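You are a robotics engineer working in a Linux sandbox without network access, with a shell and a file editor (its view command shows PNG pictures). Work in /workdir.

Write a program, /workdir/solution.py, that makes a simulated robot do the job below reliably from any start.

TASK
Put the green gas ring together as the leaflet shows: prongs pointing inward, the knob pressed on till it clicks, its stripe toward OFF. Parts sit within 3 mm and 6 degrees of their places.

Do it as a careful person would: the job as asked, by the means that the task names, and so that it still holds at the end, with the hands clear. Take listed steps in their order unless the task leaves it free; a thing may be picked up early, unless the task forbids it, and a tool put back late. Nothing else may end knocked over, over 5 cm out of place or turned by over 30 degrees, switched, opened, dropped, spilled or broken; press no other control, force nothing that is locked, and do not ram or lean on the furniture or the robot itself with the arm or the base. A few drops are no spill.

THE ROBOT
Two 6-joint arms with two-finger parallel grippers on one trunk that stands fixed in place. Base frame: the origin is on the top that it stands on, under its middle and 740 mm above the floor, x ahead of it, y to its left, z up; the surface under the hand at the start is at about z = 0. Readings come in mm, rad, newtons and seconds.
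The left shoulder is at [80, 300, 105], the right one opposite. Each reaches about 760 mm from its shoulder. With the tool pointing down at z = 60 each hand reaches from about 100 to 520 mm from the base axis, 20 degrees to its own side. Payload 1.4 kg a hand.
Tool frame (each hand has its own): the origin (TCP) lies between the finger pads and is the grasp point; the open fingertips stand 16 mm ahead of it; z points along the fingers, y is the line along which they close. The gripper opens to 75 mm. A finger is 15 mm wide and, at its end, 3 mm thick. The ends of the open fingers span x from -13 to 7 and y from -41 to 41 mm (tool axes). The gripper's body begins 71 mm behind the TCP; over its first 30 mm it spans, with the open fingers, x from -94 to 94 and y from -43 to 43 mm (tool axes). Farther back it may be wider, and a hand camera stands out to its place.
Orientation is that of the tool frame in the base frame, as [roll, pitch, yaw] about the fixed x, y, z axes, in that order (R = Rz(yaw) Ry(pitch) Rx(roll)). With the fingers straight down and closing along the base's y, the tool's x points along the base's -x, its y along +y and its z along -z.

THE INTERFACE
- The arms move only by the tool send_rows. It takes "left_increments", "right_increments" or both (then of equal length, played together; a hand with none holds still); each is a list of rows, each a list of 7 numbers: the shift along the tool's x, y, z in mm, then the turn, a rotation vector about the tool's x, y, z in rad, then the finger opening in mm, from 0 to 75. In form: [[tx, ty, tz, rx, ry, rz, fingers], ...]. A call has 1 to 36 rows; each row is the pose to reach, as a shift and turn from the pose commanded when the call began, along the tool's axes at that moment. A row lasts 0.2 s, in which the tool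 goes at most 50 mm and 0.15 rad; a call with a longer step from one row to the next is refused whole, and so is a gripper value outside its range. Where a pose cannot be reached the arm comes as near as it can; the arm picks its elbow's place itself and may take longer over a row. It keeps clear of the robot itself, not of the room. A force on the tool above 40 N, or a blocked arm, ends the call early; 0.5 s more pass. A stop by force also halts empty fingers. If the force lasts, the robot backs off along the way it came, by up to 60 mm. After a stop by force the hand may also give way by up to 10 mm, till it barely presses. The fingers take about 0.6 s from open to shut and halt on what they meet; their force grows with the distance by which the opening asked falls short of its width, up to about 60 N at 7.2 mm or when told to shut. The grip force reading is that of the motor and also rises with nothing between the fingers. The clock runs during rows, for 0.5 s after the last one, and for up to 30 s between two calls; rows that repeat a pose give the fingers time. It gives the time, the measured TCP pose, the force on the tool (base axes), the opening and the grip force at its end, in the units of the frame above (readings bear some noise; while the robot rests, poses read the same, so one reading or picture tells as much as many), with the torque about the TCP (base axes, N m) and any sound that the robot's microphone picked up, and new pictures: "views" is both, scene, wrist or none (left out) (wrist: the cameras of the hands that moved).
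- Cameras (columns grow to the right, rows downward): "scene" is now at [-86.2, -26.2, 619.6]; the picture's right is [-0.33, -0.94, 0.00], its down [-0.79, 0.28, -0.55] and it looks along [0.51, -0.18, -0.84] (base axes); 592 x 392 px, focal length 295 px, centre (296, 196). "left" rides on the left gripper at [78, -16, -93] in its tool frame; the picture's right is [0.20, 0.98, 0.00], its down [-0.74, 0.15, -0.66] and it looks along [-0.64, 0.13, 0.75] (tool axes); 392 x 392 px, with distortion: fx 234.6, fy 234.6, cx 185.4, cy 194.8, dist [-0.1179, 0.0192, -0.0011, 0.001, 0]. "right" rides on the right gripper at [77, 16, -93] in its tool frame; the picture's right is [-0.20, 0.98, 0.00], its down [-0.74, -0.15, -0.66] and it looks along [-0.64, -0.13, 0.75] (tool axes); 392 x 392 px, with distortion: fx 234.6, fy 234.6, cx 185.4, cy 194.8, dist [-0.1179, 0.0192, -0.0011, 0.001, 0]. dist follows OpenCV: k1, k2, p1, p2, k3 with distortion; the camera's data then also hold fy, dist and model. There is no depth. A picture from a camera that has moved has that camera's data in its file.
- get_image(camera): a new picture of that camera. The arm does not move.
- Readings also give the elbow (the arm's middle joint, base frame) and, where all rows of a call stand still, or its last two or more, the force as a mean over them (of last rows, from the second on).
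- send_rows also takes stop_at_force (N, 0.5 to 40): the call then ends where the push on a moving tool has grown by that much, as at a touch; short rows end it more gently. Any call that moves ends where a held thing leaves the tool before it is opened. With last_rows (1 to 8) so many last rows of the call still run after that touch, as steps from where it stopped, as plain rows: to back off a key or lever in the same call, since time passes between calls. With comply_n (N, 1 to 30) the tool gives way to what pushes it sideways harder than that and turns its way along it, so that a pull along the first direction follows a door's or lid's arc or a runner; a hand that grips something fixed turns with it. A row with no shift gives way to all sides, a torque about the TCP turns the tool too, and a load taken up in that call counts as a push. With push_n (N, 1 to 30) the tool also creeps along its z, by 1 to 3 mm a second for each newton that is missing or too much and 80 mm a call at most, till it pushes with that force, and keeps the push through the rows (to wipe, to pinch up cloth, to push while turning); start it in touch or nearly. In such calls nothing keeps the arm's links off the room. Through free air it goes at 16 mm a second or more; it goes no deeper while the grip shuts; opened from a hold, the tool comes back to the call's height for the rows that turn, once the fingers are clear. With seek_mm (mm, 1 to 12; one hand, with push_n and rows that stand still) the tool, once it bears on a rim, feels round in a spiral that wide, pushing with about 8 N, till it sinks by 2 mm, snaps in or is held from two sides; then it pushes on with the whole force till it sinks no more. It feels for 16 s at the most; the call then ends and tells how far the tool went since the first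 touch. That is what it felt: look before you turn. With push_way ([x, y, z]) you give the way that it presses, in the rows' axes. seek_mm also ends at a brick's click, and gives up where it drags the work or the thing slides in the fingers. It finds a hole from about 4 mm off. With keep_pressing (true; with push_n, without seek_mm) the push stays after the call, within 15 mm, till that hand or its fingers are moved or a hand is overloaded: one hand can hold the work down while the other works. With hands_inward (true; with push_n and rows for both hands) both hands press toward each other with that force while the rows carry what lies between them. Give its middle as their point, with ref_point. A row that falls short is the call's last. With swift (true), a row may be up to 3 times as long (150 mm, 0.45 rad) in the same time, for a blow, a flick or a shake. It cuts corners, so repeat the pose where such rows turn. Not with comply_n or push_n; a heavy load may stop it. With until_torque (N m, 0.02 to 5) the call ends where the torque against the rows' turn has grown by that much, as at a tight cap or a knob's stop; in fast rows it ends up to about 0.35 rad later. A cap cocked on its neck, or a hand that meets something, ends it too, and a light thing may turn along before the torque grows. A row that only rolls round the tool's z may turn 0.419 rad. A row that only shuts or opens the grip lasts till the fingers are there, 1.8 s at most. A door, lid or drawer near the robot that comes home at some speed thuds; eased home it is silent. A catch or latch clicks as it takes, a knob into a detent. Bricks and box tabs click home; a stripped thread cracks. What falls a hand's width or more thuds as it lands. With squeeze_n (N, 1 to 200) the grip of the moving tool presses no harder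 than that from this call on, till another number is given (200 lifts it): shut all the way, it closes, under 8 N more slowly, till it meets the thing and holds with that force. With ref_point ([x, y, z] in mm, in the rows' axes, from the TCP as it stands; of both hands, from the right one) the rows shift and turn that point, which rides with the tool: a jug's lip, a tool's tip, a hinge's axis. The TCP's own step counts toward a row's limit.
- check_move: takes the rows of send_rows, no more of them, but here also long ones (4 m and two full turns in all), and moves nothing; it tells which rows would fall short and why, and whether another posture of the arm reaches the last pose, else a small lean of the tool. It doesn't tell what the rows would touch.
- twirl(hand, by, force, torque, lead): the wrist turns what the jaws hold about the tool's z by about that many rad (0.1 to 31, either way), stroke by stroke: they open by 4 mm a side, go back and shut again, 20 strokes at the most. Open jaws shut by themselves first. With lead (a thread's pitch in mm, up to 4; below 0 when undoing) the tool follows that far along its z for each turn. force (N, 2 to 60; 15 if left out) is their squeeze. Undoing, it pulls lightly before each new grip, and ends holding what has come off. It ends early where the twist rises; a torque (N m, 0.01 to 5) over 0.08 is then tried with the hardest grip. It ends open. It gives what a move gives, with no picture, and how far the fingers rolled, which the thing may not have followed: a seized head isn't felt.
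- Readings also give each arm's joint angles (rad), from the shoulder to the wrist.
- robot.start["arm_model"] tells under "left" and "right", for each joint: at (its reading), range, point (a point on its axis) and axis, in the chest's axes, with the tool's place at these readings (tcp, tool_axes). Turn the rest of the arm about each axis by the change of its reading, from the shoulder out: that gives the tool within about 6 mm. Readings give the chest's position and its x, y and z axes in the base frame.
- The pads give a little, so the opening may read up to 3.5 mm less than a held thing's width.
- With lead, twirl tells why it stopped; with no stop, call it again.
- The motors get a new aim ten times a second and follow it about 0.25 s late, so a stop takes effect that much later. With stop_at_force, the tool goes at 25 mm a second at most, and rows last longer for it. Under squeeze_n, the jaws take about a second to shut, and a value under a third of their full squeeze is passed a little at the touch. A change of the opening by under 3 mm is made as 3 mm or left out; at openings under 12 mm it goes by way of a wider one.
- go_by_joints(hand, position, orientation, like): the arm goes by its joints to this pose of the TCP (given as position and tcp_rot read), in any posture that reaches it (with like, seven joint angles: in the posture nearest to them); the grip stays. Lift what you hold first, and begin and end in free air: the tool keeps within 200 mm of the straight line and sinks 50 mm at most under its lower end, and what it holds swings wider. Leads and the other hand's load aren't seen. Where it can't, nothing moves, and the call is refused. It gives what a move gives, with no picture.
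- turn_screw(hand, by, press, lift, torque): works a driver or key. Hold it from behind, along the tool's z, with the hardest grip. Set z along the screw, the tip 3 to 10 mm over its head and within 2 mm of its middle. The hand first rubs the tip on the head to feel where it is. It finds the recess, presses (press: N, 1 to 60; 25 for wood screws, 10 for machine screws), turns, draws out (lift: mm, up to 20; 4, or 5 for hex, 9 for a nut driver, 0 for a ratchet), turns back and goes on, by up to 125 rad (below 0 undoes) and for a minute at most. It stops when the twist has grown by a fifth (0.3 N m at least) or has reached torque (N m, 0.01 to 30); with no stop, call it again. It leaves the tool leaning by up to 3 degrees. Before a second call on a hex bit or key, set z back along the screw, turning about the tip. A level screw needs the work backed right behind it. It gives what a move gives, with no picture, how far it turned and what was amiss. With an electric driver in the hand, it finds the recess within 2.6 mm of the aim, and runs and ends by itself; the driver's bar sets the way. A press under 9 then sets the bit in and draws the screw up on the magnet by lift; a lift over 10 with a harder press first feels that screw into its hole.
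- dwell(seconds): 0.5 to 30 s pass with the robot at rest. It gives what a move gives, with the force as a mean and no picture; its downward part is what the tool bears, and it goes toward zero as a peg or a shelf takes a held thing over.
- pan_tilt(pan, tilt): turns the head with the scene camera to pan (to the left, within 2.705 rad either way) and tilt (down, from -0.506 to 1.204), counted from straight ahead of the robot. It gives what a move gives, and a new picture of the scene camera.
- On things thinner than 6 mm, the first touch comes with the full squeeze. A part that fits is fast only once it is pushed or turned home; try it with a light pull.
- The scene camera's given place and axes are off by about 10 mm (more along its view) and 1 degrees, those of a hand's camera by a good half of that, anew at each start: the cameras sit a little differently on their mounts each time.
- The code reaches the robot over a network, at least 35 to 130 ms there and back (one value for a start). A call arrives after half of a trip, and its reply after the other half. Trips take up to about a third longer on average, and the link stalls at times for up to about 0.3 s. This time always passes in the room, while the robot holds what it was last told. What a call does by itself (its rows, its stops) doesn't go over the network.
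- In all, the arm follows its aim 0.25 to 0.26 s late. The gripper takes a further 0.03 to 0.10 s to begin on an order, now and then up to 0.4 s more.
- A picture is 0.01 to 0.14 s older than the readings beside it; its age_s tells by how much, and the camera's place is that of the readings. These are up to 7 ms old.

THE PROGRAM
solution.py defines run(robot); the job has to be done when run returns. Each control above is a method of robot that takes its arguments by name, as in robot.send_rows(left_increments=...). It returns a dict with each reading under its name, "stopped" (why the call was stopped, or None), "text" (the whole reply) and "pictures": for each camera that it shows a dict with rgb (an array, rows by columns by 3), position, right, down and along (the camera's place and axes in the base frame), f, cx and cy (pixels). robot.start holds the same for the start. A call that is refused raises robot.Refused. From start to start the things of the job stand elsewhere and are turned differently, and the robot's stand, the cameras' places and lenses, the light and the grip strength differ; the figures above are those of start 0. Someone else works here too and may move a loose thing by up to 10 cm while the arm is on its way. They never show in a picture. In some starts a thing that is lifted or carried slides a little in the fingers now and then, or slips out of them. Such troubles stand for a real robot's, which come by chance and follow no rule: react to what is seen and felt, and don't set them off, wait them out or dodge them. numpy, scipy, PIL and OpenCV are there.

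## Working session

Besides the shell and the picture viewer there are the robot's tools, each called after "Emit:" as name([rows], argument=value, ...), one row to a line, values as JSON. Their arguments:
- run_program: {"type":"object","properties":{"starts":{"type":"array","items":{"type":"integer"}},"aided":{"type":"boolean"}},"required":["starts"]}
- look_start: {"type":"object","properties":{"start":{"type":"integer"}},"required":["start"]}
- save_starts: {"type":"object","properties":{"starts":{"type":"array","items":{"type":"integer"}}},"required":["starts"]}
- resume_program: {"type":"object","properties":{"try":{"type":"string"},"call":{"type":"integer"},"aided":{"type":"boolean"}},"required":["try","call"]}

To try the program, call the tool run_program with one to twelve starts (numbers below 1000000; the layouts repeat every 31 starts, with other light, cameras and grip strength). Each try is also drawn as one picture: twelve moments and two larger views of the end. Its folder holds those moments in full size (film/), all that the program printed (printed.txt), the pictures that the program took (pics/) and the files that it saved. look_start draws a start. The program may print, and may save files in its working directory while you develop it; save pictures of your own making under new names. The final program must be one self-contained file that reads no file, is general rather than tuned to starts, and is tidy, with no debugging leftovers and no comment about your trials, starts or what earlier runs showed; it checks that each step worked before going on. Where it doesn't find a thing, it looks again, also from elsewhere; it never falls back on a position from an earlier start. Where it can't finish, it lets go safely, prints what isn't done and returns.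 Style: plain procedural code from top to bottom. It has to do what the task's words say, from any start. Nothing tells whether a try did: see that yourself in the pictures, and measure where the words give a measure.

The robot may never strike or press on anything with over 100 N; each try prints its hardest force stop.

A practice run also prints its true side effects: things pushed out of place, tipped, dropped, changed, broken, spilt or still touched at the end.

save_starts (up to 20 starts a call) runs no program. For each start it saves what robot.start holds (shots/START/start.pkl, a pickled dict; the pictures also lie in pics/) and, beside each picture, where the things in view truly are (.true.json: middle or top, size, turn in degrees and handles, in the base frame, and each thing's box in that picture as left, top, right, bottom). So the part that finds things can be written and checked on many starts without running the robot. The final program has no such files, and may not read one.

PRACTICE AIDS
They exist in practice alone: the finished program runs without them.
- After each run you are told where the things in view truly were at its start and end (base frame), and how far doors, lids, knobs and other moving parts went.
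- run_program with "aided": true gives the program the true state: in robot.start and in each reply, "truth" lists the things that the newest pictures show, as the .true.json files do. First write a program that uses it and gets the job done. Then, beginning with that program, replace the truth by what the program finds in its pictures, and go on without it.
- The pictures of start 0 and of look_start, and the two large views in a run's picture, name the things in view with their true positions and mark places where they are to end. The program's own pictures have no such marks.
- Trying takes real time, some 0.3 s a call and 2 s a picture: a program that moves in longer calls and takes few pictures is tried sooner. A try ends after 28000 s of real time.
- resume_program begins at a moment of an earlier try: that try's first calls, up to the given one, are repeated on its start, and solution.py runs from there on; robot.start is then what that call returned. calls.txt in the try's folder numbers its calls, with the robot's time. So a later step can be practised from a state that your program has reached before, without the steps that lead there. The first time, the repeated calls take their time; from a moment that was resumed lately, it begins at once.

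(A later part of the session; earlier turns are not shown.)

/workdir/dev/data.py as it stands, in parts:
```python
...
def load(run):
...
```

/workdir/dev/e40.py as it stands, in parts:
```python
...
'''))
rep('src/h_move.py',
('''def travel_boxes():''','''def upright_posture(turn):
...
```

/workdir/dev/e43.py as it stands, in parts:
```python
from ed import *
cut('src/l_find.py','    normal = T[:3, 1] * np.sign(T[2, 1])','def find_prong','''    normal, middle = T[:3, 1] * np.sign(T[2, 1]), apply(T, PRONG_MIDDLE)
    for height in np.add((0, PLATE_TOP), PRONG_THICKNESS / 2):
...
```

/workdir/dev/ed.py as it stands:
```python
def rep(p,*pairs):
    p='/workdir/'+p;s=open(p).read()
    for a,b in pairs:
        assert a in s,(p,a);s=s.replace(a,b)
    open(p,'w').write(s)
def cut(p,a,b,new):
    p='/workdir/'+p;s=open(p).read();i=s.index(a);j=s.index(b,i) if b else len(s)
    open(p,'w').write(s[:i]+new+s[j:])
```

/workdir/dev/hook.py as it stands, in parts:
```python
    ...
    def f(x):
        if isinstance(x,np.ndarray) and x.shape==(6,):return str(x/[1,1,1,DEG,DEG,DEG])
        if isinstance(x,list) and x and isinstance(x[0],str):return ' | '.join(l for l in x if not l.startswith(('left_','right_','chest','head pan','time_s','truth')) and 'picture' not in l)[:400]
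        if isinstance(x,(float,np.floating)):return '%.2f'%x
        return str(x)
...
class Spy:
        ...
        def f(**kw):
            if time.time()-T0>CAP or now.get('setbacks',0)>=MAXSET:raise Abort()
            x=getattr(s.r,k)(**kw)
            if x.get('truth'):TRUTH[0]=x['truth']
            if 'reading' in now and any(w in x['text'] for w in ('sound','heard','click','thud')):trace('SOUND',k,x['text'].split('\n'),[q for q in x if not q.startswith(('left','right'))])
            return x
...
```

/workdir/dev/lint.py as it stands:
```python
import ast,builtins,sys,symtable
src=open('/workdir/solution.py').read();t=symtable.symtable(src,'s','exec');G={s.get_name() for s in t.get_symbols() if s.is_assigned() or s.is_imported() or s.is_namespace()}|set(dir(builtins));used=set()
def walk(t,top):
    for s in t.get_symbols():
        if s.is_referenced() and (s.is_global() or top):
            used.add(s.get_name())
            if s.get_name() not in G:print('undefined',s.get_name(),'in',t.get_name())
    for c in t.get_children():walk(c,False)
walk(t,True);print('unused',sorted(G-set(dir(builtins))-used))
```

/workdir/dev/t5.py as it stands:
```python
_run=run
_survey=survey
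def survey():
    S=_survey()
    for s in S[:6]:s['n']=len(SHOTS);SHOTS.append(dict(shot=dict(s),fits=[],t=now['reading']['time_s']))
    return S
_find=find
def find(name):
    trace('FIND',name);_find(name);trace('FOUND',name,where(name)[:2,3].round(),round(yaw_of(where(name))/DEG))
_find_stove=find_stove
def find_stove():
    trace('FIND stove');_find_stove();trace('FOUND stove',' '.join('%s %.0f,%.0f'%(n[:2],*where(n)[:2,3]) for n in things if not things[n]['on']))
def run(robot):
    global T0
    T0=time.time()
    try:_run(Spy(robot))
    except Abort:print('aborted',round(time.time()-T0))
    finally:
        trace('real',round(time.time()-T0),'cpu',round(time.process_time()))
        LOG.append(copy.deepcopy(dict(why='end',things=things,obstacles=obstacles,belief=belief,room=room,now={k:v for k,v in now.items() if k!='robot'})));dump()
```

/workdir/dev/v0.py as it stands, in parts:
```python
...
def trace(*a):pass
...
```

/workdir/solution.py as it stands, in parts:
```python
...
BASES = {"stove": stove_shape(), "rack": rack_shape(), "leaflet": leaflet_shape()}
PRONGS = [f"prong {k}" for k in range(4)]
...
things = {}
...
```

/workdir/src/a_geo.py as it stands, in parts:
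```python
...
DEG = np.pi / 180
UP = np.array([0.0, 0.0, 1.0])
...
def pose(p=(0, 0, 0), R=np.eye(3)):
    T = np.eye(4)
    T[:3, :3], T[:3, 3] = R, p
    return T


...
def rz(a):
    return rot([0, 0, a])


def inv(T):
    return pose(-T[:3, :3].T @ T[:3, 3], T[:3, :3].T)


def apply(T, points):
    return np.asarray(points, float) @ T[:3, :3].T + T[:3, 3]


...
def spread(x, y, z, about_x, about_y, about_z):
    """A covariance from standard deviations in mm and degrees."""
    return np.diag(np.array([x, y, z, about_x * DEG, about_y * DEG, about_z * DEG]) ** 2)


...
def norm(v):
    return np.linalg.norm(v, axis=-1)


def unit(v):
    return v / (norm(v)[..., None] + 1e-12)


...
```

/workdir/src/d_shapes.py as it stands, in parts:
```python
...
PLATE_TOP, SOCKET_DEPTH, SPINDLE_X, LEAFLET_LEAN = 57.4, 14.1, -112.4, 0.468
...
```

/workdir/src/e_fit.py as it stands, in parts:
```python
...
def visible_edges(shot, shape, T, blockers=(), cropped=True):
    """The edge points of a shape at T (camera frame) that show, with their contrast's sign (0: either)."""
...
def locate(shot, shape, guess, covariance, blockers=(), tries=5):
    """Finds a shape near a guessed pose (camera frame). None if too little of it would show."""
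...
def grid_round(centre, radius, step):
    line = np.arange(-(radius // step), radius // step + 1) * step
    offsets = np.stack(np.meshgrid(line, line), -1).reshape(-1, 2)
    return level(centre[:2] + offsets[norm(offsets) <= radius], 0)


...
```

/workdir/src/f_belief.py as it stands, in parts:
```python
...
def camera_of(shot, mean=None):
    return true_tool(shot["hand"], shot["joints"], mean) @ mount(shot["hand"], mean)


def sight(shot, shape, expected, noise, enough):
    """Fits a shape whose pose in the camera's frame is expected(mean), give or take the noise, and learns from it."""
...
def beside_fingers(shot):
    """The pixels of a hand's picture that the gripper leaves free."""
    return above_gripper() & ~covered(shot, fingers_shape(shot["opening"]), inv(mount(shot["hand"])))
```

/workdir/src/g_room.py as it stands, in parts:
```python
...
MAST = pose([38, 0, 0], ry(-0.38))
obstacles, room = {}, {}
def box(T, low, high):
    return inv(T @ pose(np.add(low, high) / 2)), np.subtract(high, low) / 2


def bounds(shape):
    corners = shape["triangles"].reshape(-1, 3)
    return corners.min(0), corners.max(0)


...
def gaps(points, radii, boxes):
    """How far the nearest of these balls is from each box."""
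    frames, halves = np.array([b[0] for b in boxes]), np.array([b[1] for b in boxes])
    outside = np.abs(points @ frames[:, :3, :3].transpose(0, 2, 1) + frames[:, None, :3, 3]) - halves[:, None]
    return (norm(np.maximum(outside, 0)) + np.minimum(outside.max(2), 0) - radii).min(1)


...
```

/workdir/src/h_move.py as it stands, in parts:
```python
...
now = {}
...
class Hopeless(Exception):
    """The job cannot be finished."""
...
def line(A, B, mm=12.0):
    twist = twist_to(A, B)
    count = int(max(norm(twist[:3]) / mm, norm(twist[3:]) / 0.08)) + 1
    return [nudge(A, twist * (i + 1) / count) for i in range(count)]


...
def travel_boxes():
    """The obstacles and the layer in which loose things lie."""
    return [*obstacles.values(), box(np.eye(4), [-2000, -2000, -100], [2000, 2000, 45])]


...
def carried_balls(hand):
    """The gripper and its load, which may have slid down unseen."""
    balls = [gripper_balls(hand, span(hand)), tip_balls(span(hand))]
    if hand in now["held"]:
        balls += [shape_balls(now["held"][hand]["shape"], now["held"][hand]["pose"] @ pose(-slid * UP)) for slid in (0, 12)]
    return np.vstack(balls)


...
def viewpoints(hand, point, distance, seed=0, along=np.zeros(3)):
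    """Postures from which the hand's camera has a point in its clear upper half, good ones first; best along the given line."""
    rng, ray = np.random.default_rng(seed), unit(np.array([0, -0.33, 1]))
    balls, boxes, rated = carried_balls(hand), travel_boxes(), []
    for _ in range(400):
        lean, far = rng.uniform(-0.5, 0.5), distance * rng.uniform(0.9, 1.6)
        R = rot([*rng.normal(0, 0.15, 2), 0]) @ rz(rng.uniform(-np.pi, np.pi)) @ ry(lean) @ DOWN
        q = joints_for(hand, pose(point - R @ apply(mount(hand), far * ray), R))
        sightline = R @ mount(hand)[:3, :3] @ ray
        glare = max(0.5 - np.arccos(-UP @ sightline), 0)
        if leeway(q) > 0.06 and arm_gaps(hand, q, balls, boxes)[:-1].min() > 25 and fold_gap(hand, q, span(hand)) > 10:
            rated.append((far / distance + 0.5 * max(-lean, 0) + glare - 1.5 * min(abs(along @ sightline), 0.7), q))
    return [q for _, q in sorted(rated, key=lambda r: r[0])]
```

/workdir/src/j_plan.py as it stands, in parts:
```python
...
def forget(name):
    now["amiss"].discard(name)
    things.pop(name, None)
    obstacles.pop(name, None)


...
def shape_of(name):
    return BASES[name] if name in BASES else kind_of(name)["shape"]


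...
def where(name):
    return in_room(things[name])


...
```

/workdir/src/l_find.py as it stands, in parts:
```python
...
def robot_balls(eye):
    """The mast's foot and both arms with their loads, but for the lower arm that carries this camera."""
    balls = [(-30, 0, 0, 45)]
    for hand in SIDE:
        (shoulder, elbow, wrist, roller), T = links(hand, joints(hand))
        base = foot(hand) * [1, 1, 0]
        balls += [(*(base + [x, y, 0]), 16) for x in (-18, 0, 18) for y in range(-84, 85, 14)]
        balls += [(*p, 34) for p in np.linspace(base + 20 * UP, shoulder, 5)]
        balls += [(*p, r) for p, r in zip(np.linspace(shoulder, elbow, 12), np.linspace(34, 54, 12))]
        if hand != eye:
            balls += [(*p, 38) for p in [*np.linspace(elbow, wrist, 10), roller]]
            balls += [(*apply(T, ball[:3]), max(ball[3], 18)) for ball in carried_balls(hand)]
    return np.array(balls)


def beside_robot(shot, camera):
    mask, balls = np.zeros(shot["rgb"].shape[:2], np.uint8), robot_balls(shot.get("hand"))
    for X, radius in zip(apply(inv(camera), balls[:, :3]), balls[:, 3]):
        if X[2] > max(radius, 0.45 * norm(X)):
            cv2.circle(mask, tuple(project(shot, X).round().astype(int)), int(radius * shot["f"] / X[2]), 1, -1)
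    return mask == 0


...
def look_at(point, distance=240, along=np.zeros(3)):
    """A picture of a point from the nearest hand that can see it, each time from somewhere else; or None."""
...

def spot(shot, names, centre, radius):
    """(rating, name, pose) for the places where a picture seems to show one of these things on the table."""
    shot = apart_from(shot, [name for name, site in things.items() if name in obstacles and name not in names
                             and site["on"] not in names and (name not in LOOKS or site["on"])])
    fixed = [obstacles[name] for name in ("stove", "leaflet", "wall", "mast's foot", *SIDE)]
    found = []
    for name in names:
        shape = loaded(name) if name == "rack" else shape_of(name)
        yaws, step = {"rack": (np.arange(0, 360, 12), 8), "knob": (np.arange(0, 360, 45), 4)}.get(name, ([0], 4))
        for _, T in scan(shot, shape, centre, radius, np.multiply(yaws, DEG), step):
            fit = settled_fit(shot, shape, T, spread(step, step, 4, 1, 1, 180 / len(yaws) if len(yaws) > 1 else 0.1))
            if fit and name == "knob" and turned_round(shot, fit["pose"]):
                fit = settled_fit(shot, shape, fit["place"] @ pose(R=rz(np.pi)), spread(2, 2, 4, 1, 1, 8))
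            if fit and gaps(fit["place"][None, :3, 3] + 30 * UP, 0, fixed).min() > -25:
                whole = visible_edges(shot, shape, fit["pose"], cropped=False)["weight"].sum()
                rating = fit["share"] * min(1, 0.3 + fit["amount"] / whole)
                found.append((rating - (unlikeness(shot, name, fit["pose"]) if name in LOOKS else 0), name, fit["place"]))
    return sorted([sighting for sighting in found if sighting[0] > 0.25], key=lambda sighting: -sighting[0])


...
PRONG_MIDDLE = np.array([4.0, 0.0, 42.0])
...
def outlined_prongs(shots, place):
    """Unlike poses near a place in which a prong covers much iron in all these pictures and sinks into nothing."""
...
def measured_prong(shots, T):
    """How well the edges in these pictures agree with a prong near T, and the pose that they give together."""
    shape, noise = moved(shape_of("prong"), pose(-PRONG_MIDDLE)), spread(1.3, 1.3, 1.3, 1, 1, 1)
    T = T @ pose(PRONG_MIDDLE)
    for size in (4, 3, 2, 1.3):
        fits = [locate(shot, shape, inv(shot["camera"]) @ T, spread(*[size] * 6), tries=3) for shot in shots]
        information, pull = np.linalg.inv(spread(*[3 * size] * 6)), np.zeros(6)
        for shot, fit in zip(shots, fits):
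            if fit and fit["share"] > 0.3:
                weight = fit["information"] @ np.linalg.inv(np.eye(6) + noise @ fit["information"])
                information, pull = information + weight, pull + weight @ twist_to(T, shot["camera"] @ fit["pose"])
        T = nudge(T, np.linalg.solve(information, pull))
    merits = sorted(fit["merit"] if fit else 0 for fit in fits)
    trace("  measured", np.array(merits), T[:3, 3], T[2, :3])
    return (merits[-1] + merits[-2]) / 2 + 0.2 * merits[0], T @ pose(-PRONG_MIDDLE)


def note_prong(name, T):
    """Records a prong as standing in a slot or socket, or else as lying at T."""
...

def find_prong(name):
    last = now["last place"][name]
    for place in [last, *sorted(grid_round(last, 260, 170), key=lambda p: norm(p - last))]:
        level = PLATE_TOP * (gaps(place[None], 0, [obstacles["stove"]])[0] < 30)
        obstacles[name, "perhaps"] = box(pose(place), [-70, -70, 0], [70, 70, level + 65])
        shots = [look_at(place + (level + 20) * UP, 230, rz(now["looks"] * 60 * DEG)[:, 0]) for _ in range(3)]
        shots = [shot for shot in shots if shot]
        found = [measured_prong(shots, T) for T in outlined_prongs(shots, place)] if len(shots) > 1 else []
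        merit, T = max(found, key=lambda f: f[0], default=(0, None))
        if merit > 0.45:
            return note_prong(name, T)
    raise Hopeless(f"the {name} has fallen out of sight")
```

View /workdir/v/a.png

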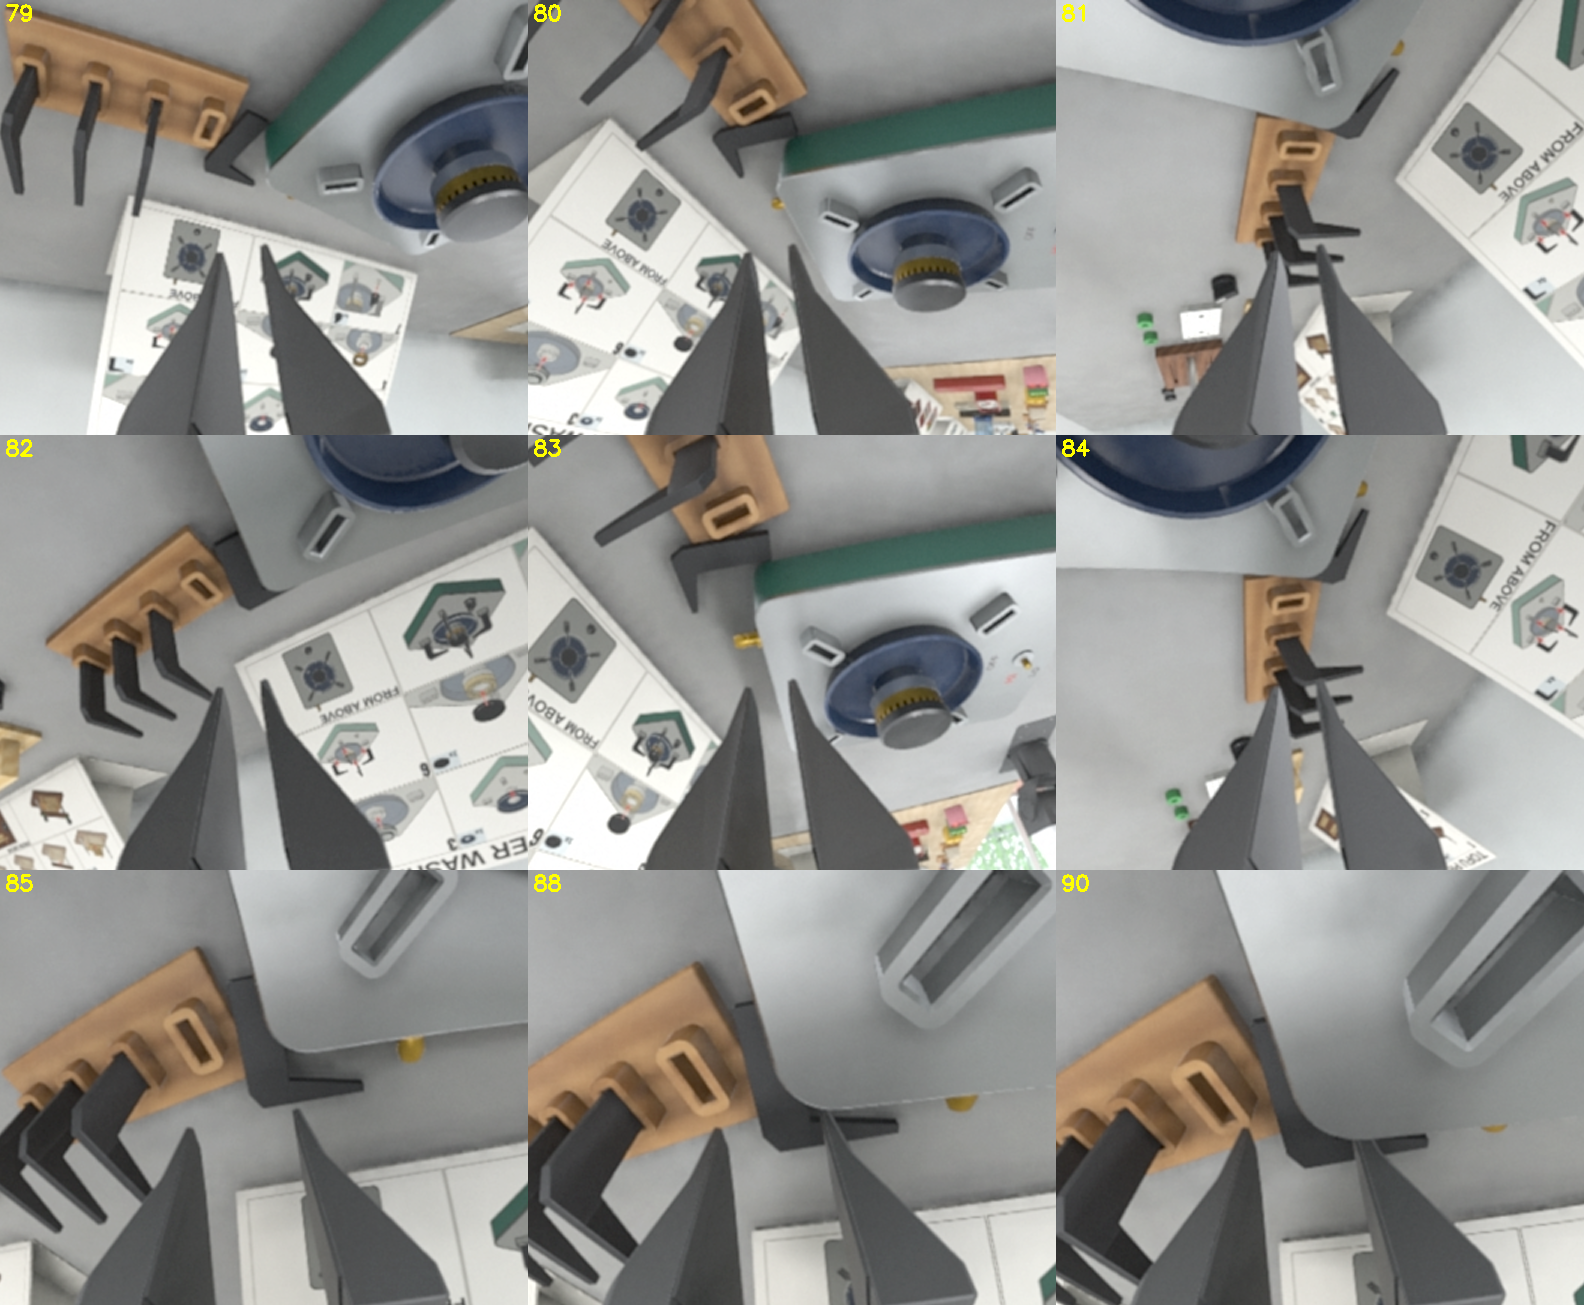

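```bash
cd /workdir/dev; python3 - <<'EOF'
from ed import *
rep('src/l_find.py',('''    """The mast's foot and both arms with their loads, but for the lower arm that carries this camera."""
    balls = [(-30, 0, 0, 45)]
''','''    """The mast and both arms with their loads, but for the limb that carries this camera."""
    balls = [(-30, 0, 0, 45)] + [(*apply(MAST, [-35, 0, z]), 50) for z in range(50, 400, 25) if eye]
'''),
('''    for size in (4, 3, 2, 1.3):
        fits = [locate(shot, shape, inv(shot["camera"]) @ T, spread(*[size] * 6), tries=3) for shot in shots]
''','''    stove = apply(where("stove") @ pose(-UP), BASES["stove"]["triangles"])
    for size in (4, 3, 2, 1.3):
        fits = [locate(shot, shape, inv(shot["camera"]) @ T, spread(*[size] * 6), [apply(inv(shot["camera"]), stove)], 3)
                for shot in shots]
'''),
('''    merits = sorted(fit["merit"] if fit else 0 for fit in fits)
    trace("  measured", np.array(merits), T[:3, 3], T[2, :3])
    return (merits[-1] + merits[-2]) / 2 + 0.2 * merits[0], T @ pose(-PRONG_MIDDLE)
''','''    merits = [fit["merit"] * shown(shot, shape, fit) if fit else 0 for shot, fit in zip(shots, fits)]
    trace("  measured", np.array(merits), T[:3, 3], T[2, :3])
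    return np.mean(merits), T @ pose(-PRONG_MIDDLE)
'''),
('''                whole = visible_edges(shot, shape, fit["pose"], cropped=False)["weight"].sum()
                rating = fit["share"] * min(1, 0.3 + fit["amount"] / whole)
''','''                rating = fit["share"] * shown(shot, shape, fit)
'''),
('''def spot(shot, names''','''def shown(shot, shape, fit):
    """How much a fit counts: less if much of the shape is out of sight."""
    return min(1, 0.3 + fit["amount"] / visible_edges(shot, shape, fit["pose"], cropped=False)["weight"].sum())


def spot(shot, names'''))
cut('src/l_find.py','def find_prong(name):',None,'''def prong_near(name, place):
    """The merit and pose of the likeliest prong in new pictures of a place."""
    height = PLATE_TOP * (gaps(place[None], 0, [obstacles["stove"]])[0] < 10)
    obstacles[name, "perhaps"] = box(pose(place), [-70, -70, 0], [70, 70, height + 65])
    shots = [look_at(place + (height + 15) * UP, 230, rz(now["looks"] * 60 * DEG)[:, 0]) for _ in range(3)]
    shots = [shot for shot in shots if shot]
    found = [measured_prong(shots, T) for T in outlined_prongs(shots, place)] if len(shots) > 1 else []
    return max(found, key=lambda f: f[0], default=(0, None))


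def find_prong(name):
    """Searches outward from where it was last; a doubtful find gets more looks, aimed right at it."""
    last = now["last place"][name]
    for place in [last, *sorted(grid_round(last, 260, 170), key=lambda p: norm(p - last))[1:]]:
        found = [prong_near(name, place)]
        while len(found) < 3 and 0.27 < found[-1][0] < 0.68:
            found.append(prong_near(name, apply(found[-1][1], PRONG_MIDDLE) * [1, 1, 0]))
        merit, T = max(found, key=lambda f: f[0])
        if merit > 0.45:
            return note_prong(name, T)
    raise Hopeless(f"the {name} has fallen out of sight")


''')
rep('src/h_move.py',('''            rated.append((far / distance + 0.5 * max(-lean, 0) + glare - 1.5 * min(abs(along @ sightline), 0.7), q))
''','''            passing = gaps(point - np.arange(0, 200, 10)[:, None] * sightline, 0, [obstacles["stove"]])[0]
            rated.append((far / distance + 0.5 * max(-lean, 0) + glare - 1.5 * min(abs(along @ sightline), 0.7)
                          + (aside > 0) * np.clip(min(aside, 30) - passing, 0, 30) / 20, q))
'''),('''    balls, boxes, rated = carried_balls(hand), travel_boxes(), []
    for _ in range(400):''','''    balls, boxes, rated, aside = carried_balls(hand), travel_boxes(), [], gaps(point[None], 0, [obstacles["stove"]])[0]
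    for _ in range(400):'''),
('''has a point in its clear upper half, good ones first; best along the given line."""''','''has a point in its clear upper half.

    The first are near, free of glare, along the given line, and do not look past the stove's edge.
    """'''))
EOF
cat > q44.py <<'EOF'
from v0 import *
import sys,re,v0
out=[];v0.trace=lambda *a:out.append(a)
jobs=[]
for d in sorted(glob.glob('/workdir/runs/030*')):
    k=-1;L=open(d+'/trace.txt').read().split('\n');c=0
    for l in L:
        if 'SETBACK' in l:k+=1
        if '  outlined' in l and c<4:jobs.append((d.split('/')[-1],k,int(l.split()[1][1:])));c+=1
last=None
for run,k,i in jobs:
    if int(run[-3:])%2!=int(sys.argv[1]):continue
    if run!=last:P=pickle.load(open(f'/workdir/runs/{run}/log.pkl','rb'));last=run
    S=P['log'][k]
    for n in ('things','obstacles','belief','now','room'):globals()[n].clear();globals()[n].update(S[n])
    now['held']={}
    for n in PRONGS:
        if n in things and not things[n]['on']:forget(n)
    shots=[]
    for j in (i-2,i-1,i):
        s=dict(P['shots'][j]['shot']);s['camera']=camera_of(s);s['free']=beside_fingers(s)&beside_robot(s,s['camera']);shots.append(s)
    ray=np.array([0,-.33,1]);A=0;b=0
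    for s in shots:
        d=unit(s['camera'][:3,:3]@ray);M=np.eye(3)-np.outer(d,d);A=A+M;b=b+M@s['camera'][:3,3]
    place=np.linalg.solve(A+np.diag([0,0,1.]),b+[0,0,45])*[1,1,0]
    out.clear();t0=time.time()
    F=[measured_prong(shots,T) for T in outlined_prongs(shots,place)]
    m,T=max(F,key=lambda f:f[0],default=(0,None))
    if T is None:print(run,i,'none');continue
    c=apply(T,sum(bounds(shape_of('prong')))/2)
    tr=min([t for j in (i-2,i-1,i) for t in P['shots'][j]['truth'] or [] if 'prong' in t['name']],key=lambda t:norm(c-t['centre']),default=None)
    print(run,i,'%.2f'%m,c.round(),round(np.arccos(T[2,2])/DEG),tr and (tr['centre'],tr.get('tilt')),[o[1] for o in out if 'measured' in o[0]][int(np.argmax([f[0] for f in F]))],'%.0fs'%(time.time()-t0),flush=True)
EOF
export OMP_NUM_THREADS=1 OPENBLAS_NUM_THREADS=1; python3 q44.py 0 > o0.txt 2>&1 & python3 q44.py 1 > o1.txt 2>&1; wait; cat o0.txt o1.txt | cut -c1-200
```

```text
030_start134 76 0.59 [260. -90.  43.] 0 ([261.0, -87.0, 44.0], 0) [0.69 0.63 0.47] 7s
030_start140 90 0.67 [253. 163.  45.] 2 ([256.0, 168.0, 44.0], 0) [0.68 0.62 0.7 ] 6s
030_start142 120 0.40 [225. 376.  85.] 66 ([232.0, 354.0, 75.0], 113) [0.32 0.56 0.32] 5s
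030_start142 124 0.34 [233. 344.  72.] 117 ([232.0, 354.0, 75.0], 113) [0.31 0.35 0.35] 5s
030_start142 127 0.39 [233. 344.  76.] 114 ([232.0, 354.0, 75.0], 113) [0.44 0.45 0.29] 6s
030_start142 130 0.23 [216. 340.  78.] 91 ([232.0, 354.0, 75.0], 113) [0.12 0.26 0.31] 6s
030_start152 100 none
030_start152 103 none
030_start152 106 0.11 [329.  80.  27.] 91 ([359.0, 142.0, 90.0], 0) [0.21 0.08 0.03] 6s
030_start152 109 none
030_start154 106 0.39 [ 392. -112.   42.] 4 ([390.0, -121.0, 44.0], 0) [0.   0.6  0.56] 5s
030_start125 98 0.61 [378. 303.  43.] 0 ([387.0, 288.0, 44.0], 0) [0.59 0.66 0.56] 6s
030_start131 81 0.64 [ 370. -215.    3.] 87 ([371.0, -204.0, 7.0], 87) [0.69 0.63 0.61] 6s
030_start131 84 0.67 [ 368. -215.    5.] 87 ([371.0, -204.0, 7.0], 87) [0.67 0.72 0.61] 6s
030_start131 93 0.61 [ 367. -214.    5.] 85 ([371.0, -204.0, 7.0], 87) [0.56 0.62 0.66] 6s
030_start131 96 0.50 [ 367. -215.    3.] 83 ([371.0, -204.0, 7.0], 87) [0.53 0.45 0.52] 6s
030_start137 112 0.52 [405. -18.  22.] 132 ([402.0, -17.0, 3.0], 90) [0.59 0.64 0.34] 5s
030_start137 116 0.56 [403. -11.   6.] 91 ([402.0, -17.0, 3.0], 90) [0.47 0.52 0.67] 6s
030_start137 119 0.79 [400.  -7.   3.] 89 ([402.0, -17.0, 3.0], 90) [0.8  0.79 0.77] 6s
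030_start137 128 0.77 [127.  19.  40.] 1 ([127.0, 22.0, 34.0], 0) [0.75 0.82 0.75] 5s
030_start143 76 0.47 [329. 424.  90.] 10 ([322.0, 426.0, 91.0], 11) [0.55 0.53 0.34] 6s
030_start143 82 0.41 [323. 424.  91.] 9 ([322.0, 426.0, 91.0], 11) [0.44 0.44 0.34] 6s
030_start149 64 0.30 [194. 370.  91.] 97 ([178.0, 408.0, 69.0], 90) [0.   0.43 0.49] 5s
030_start149 72 0.86 [192. 554.   5.] 89 ([185.0, 551.0, 3.0], 90) [0.88 0.84 0.85] 5s
030_start149 85 0.83 [195. 549.   5.] 89 ([187.0, 546.0, 3.0], 90) [0.88 0.83 0.76] 3s
030_start151 70 0.20 [290. -87.  21.] 89 ([365.0, -101.0, 44.0], 0) [0.3  0.08 0.22] 6s
030_start151 73 0.60 [ 361. -145.   45.] 9 ([363.0, -141.0, 46.0], 9) [0.55 0.69 0.57] 4s
```

```bash
cd /workdir/dev; python3 - <<'EOF'
from ed import *
rep('src/l_find.py',('0.27 < found[-1][0] < 0.68','0.25 < found[-1][0] < 0.66'),('        if merit > 0.45:\n            return note_prong','        if merit > 0.37:\n            return note_prong'))
EOF
python3 build.py hook.py t5.py; python3 lint.py; cat sum.py
```

```text
2362 lines
unused []
import sys,re,glob
for d in sorted(glob.glob(f'/workdir/runs/{sys.argv[1]}*')):
    out='';last=''
    for l in open(d+'/trace.txt'):
        w=l.split()
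        if len(w)<3:continue
        vec=lambda:[float(x) for x in re.findall(r'\[(.*?)\]',l)[-1].split()]
        if w[2]=='LEG':
            k=3+(w[3]=='prong');out+=' |%s%s%s%s%s'%(w[3][:2],w[k+1][0].upper(),w[k+3],'e' if w[k+4] in('62','33.60') else 'd' if w[k+4]=='7' else '',{'stove':'','rack':'~r','None':'~t'}[w[k+5]])
        elif w[2]=='after':
            v=vec();out+=' %.0f'%v[2]+(w[1] if v[2]>3.5 or abs(v[0])+abs(v[1])>3 else '')
        elif w[2]=='FELT':out+=' felt%s(%.0f/%.0f)'%(w[1],float(w[3]),float(w[4]))
        elif w[2]=='SLID':
            v=vec()
            if max(map(abs,v))>4:out+=' S%s(%.0fmm,%.0fd)'%(w[1],sum(x*x for x in v[:3])**.5,sum(x*x for x in v[3:])**.5)
        elif w[2]=='SOUND':out+=' '+re.search(r'heard: (\w+)',l)[1]+w[1]
        elif w[2]=='FIND' and '|' in out:out+=' F'+w[3][:2]+w[1]
        elif w[2] in('SETBACK','STOP') and 'it sank' not in l and 'went since' not in l:
            t=' '.join(w[3:])[:70];out+=' <%s %s>'%(w[1],t) if t!=last else '*';last=t
    print(d.split('/')[-1],w[0]+'s',out)
```

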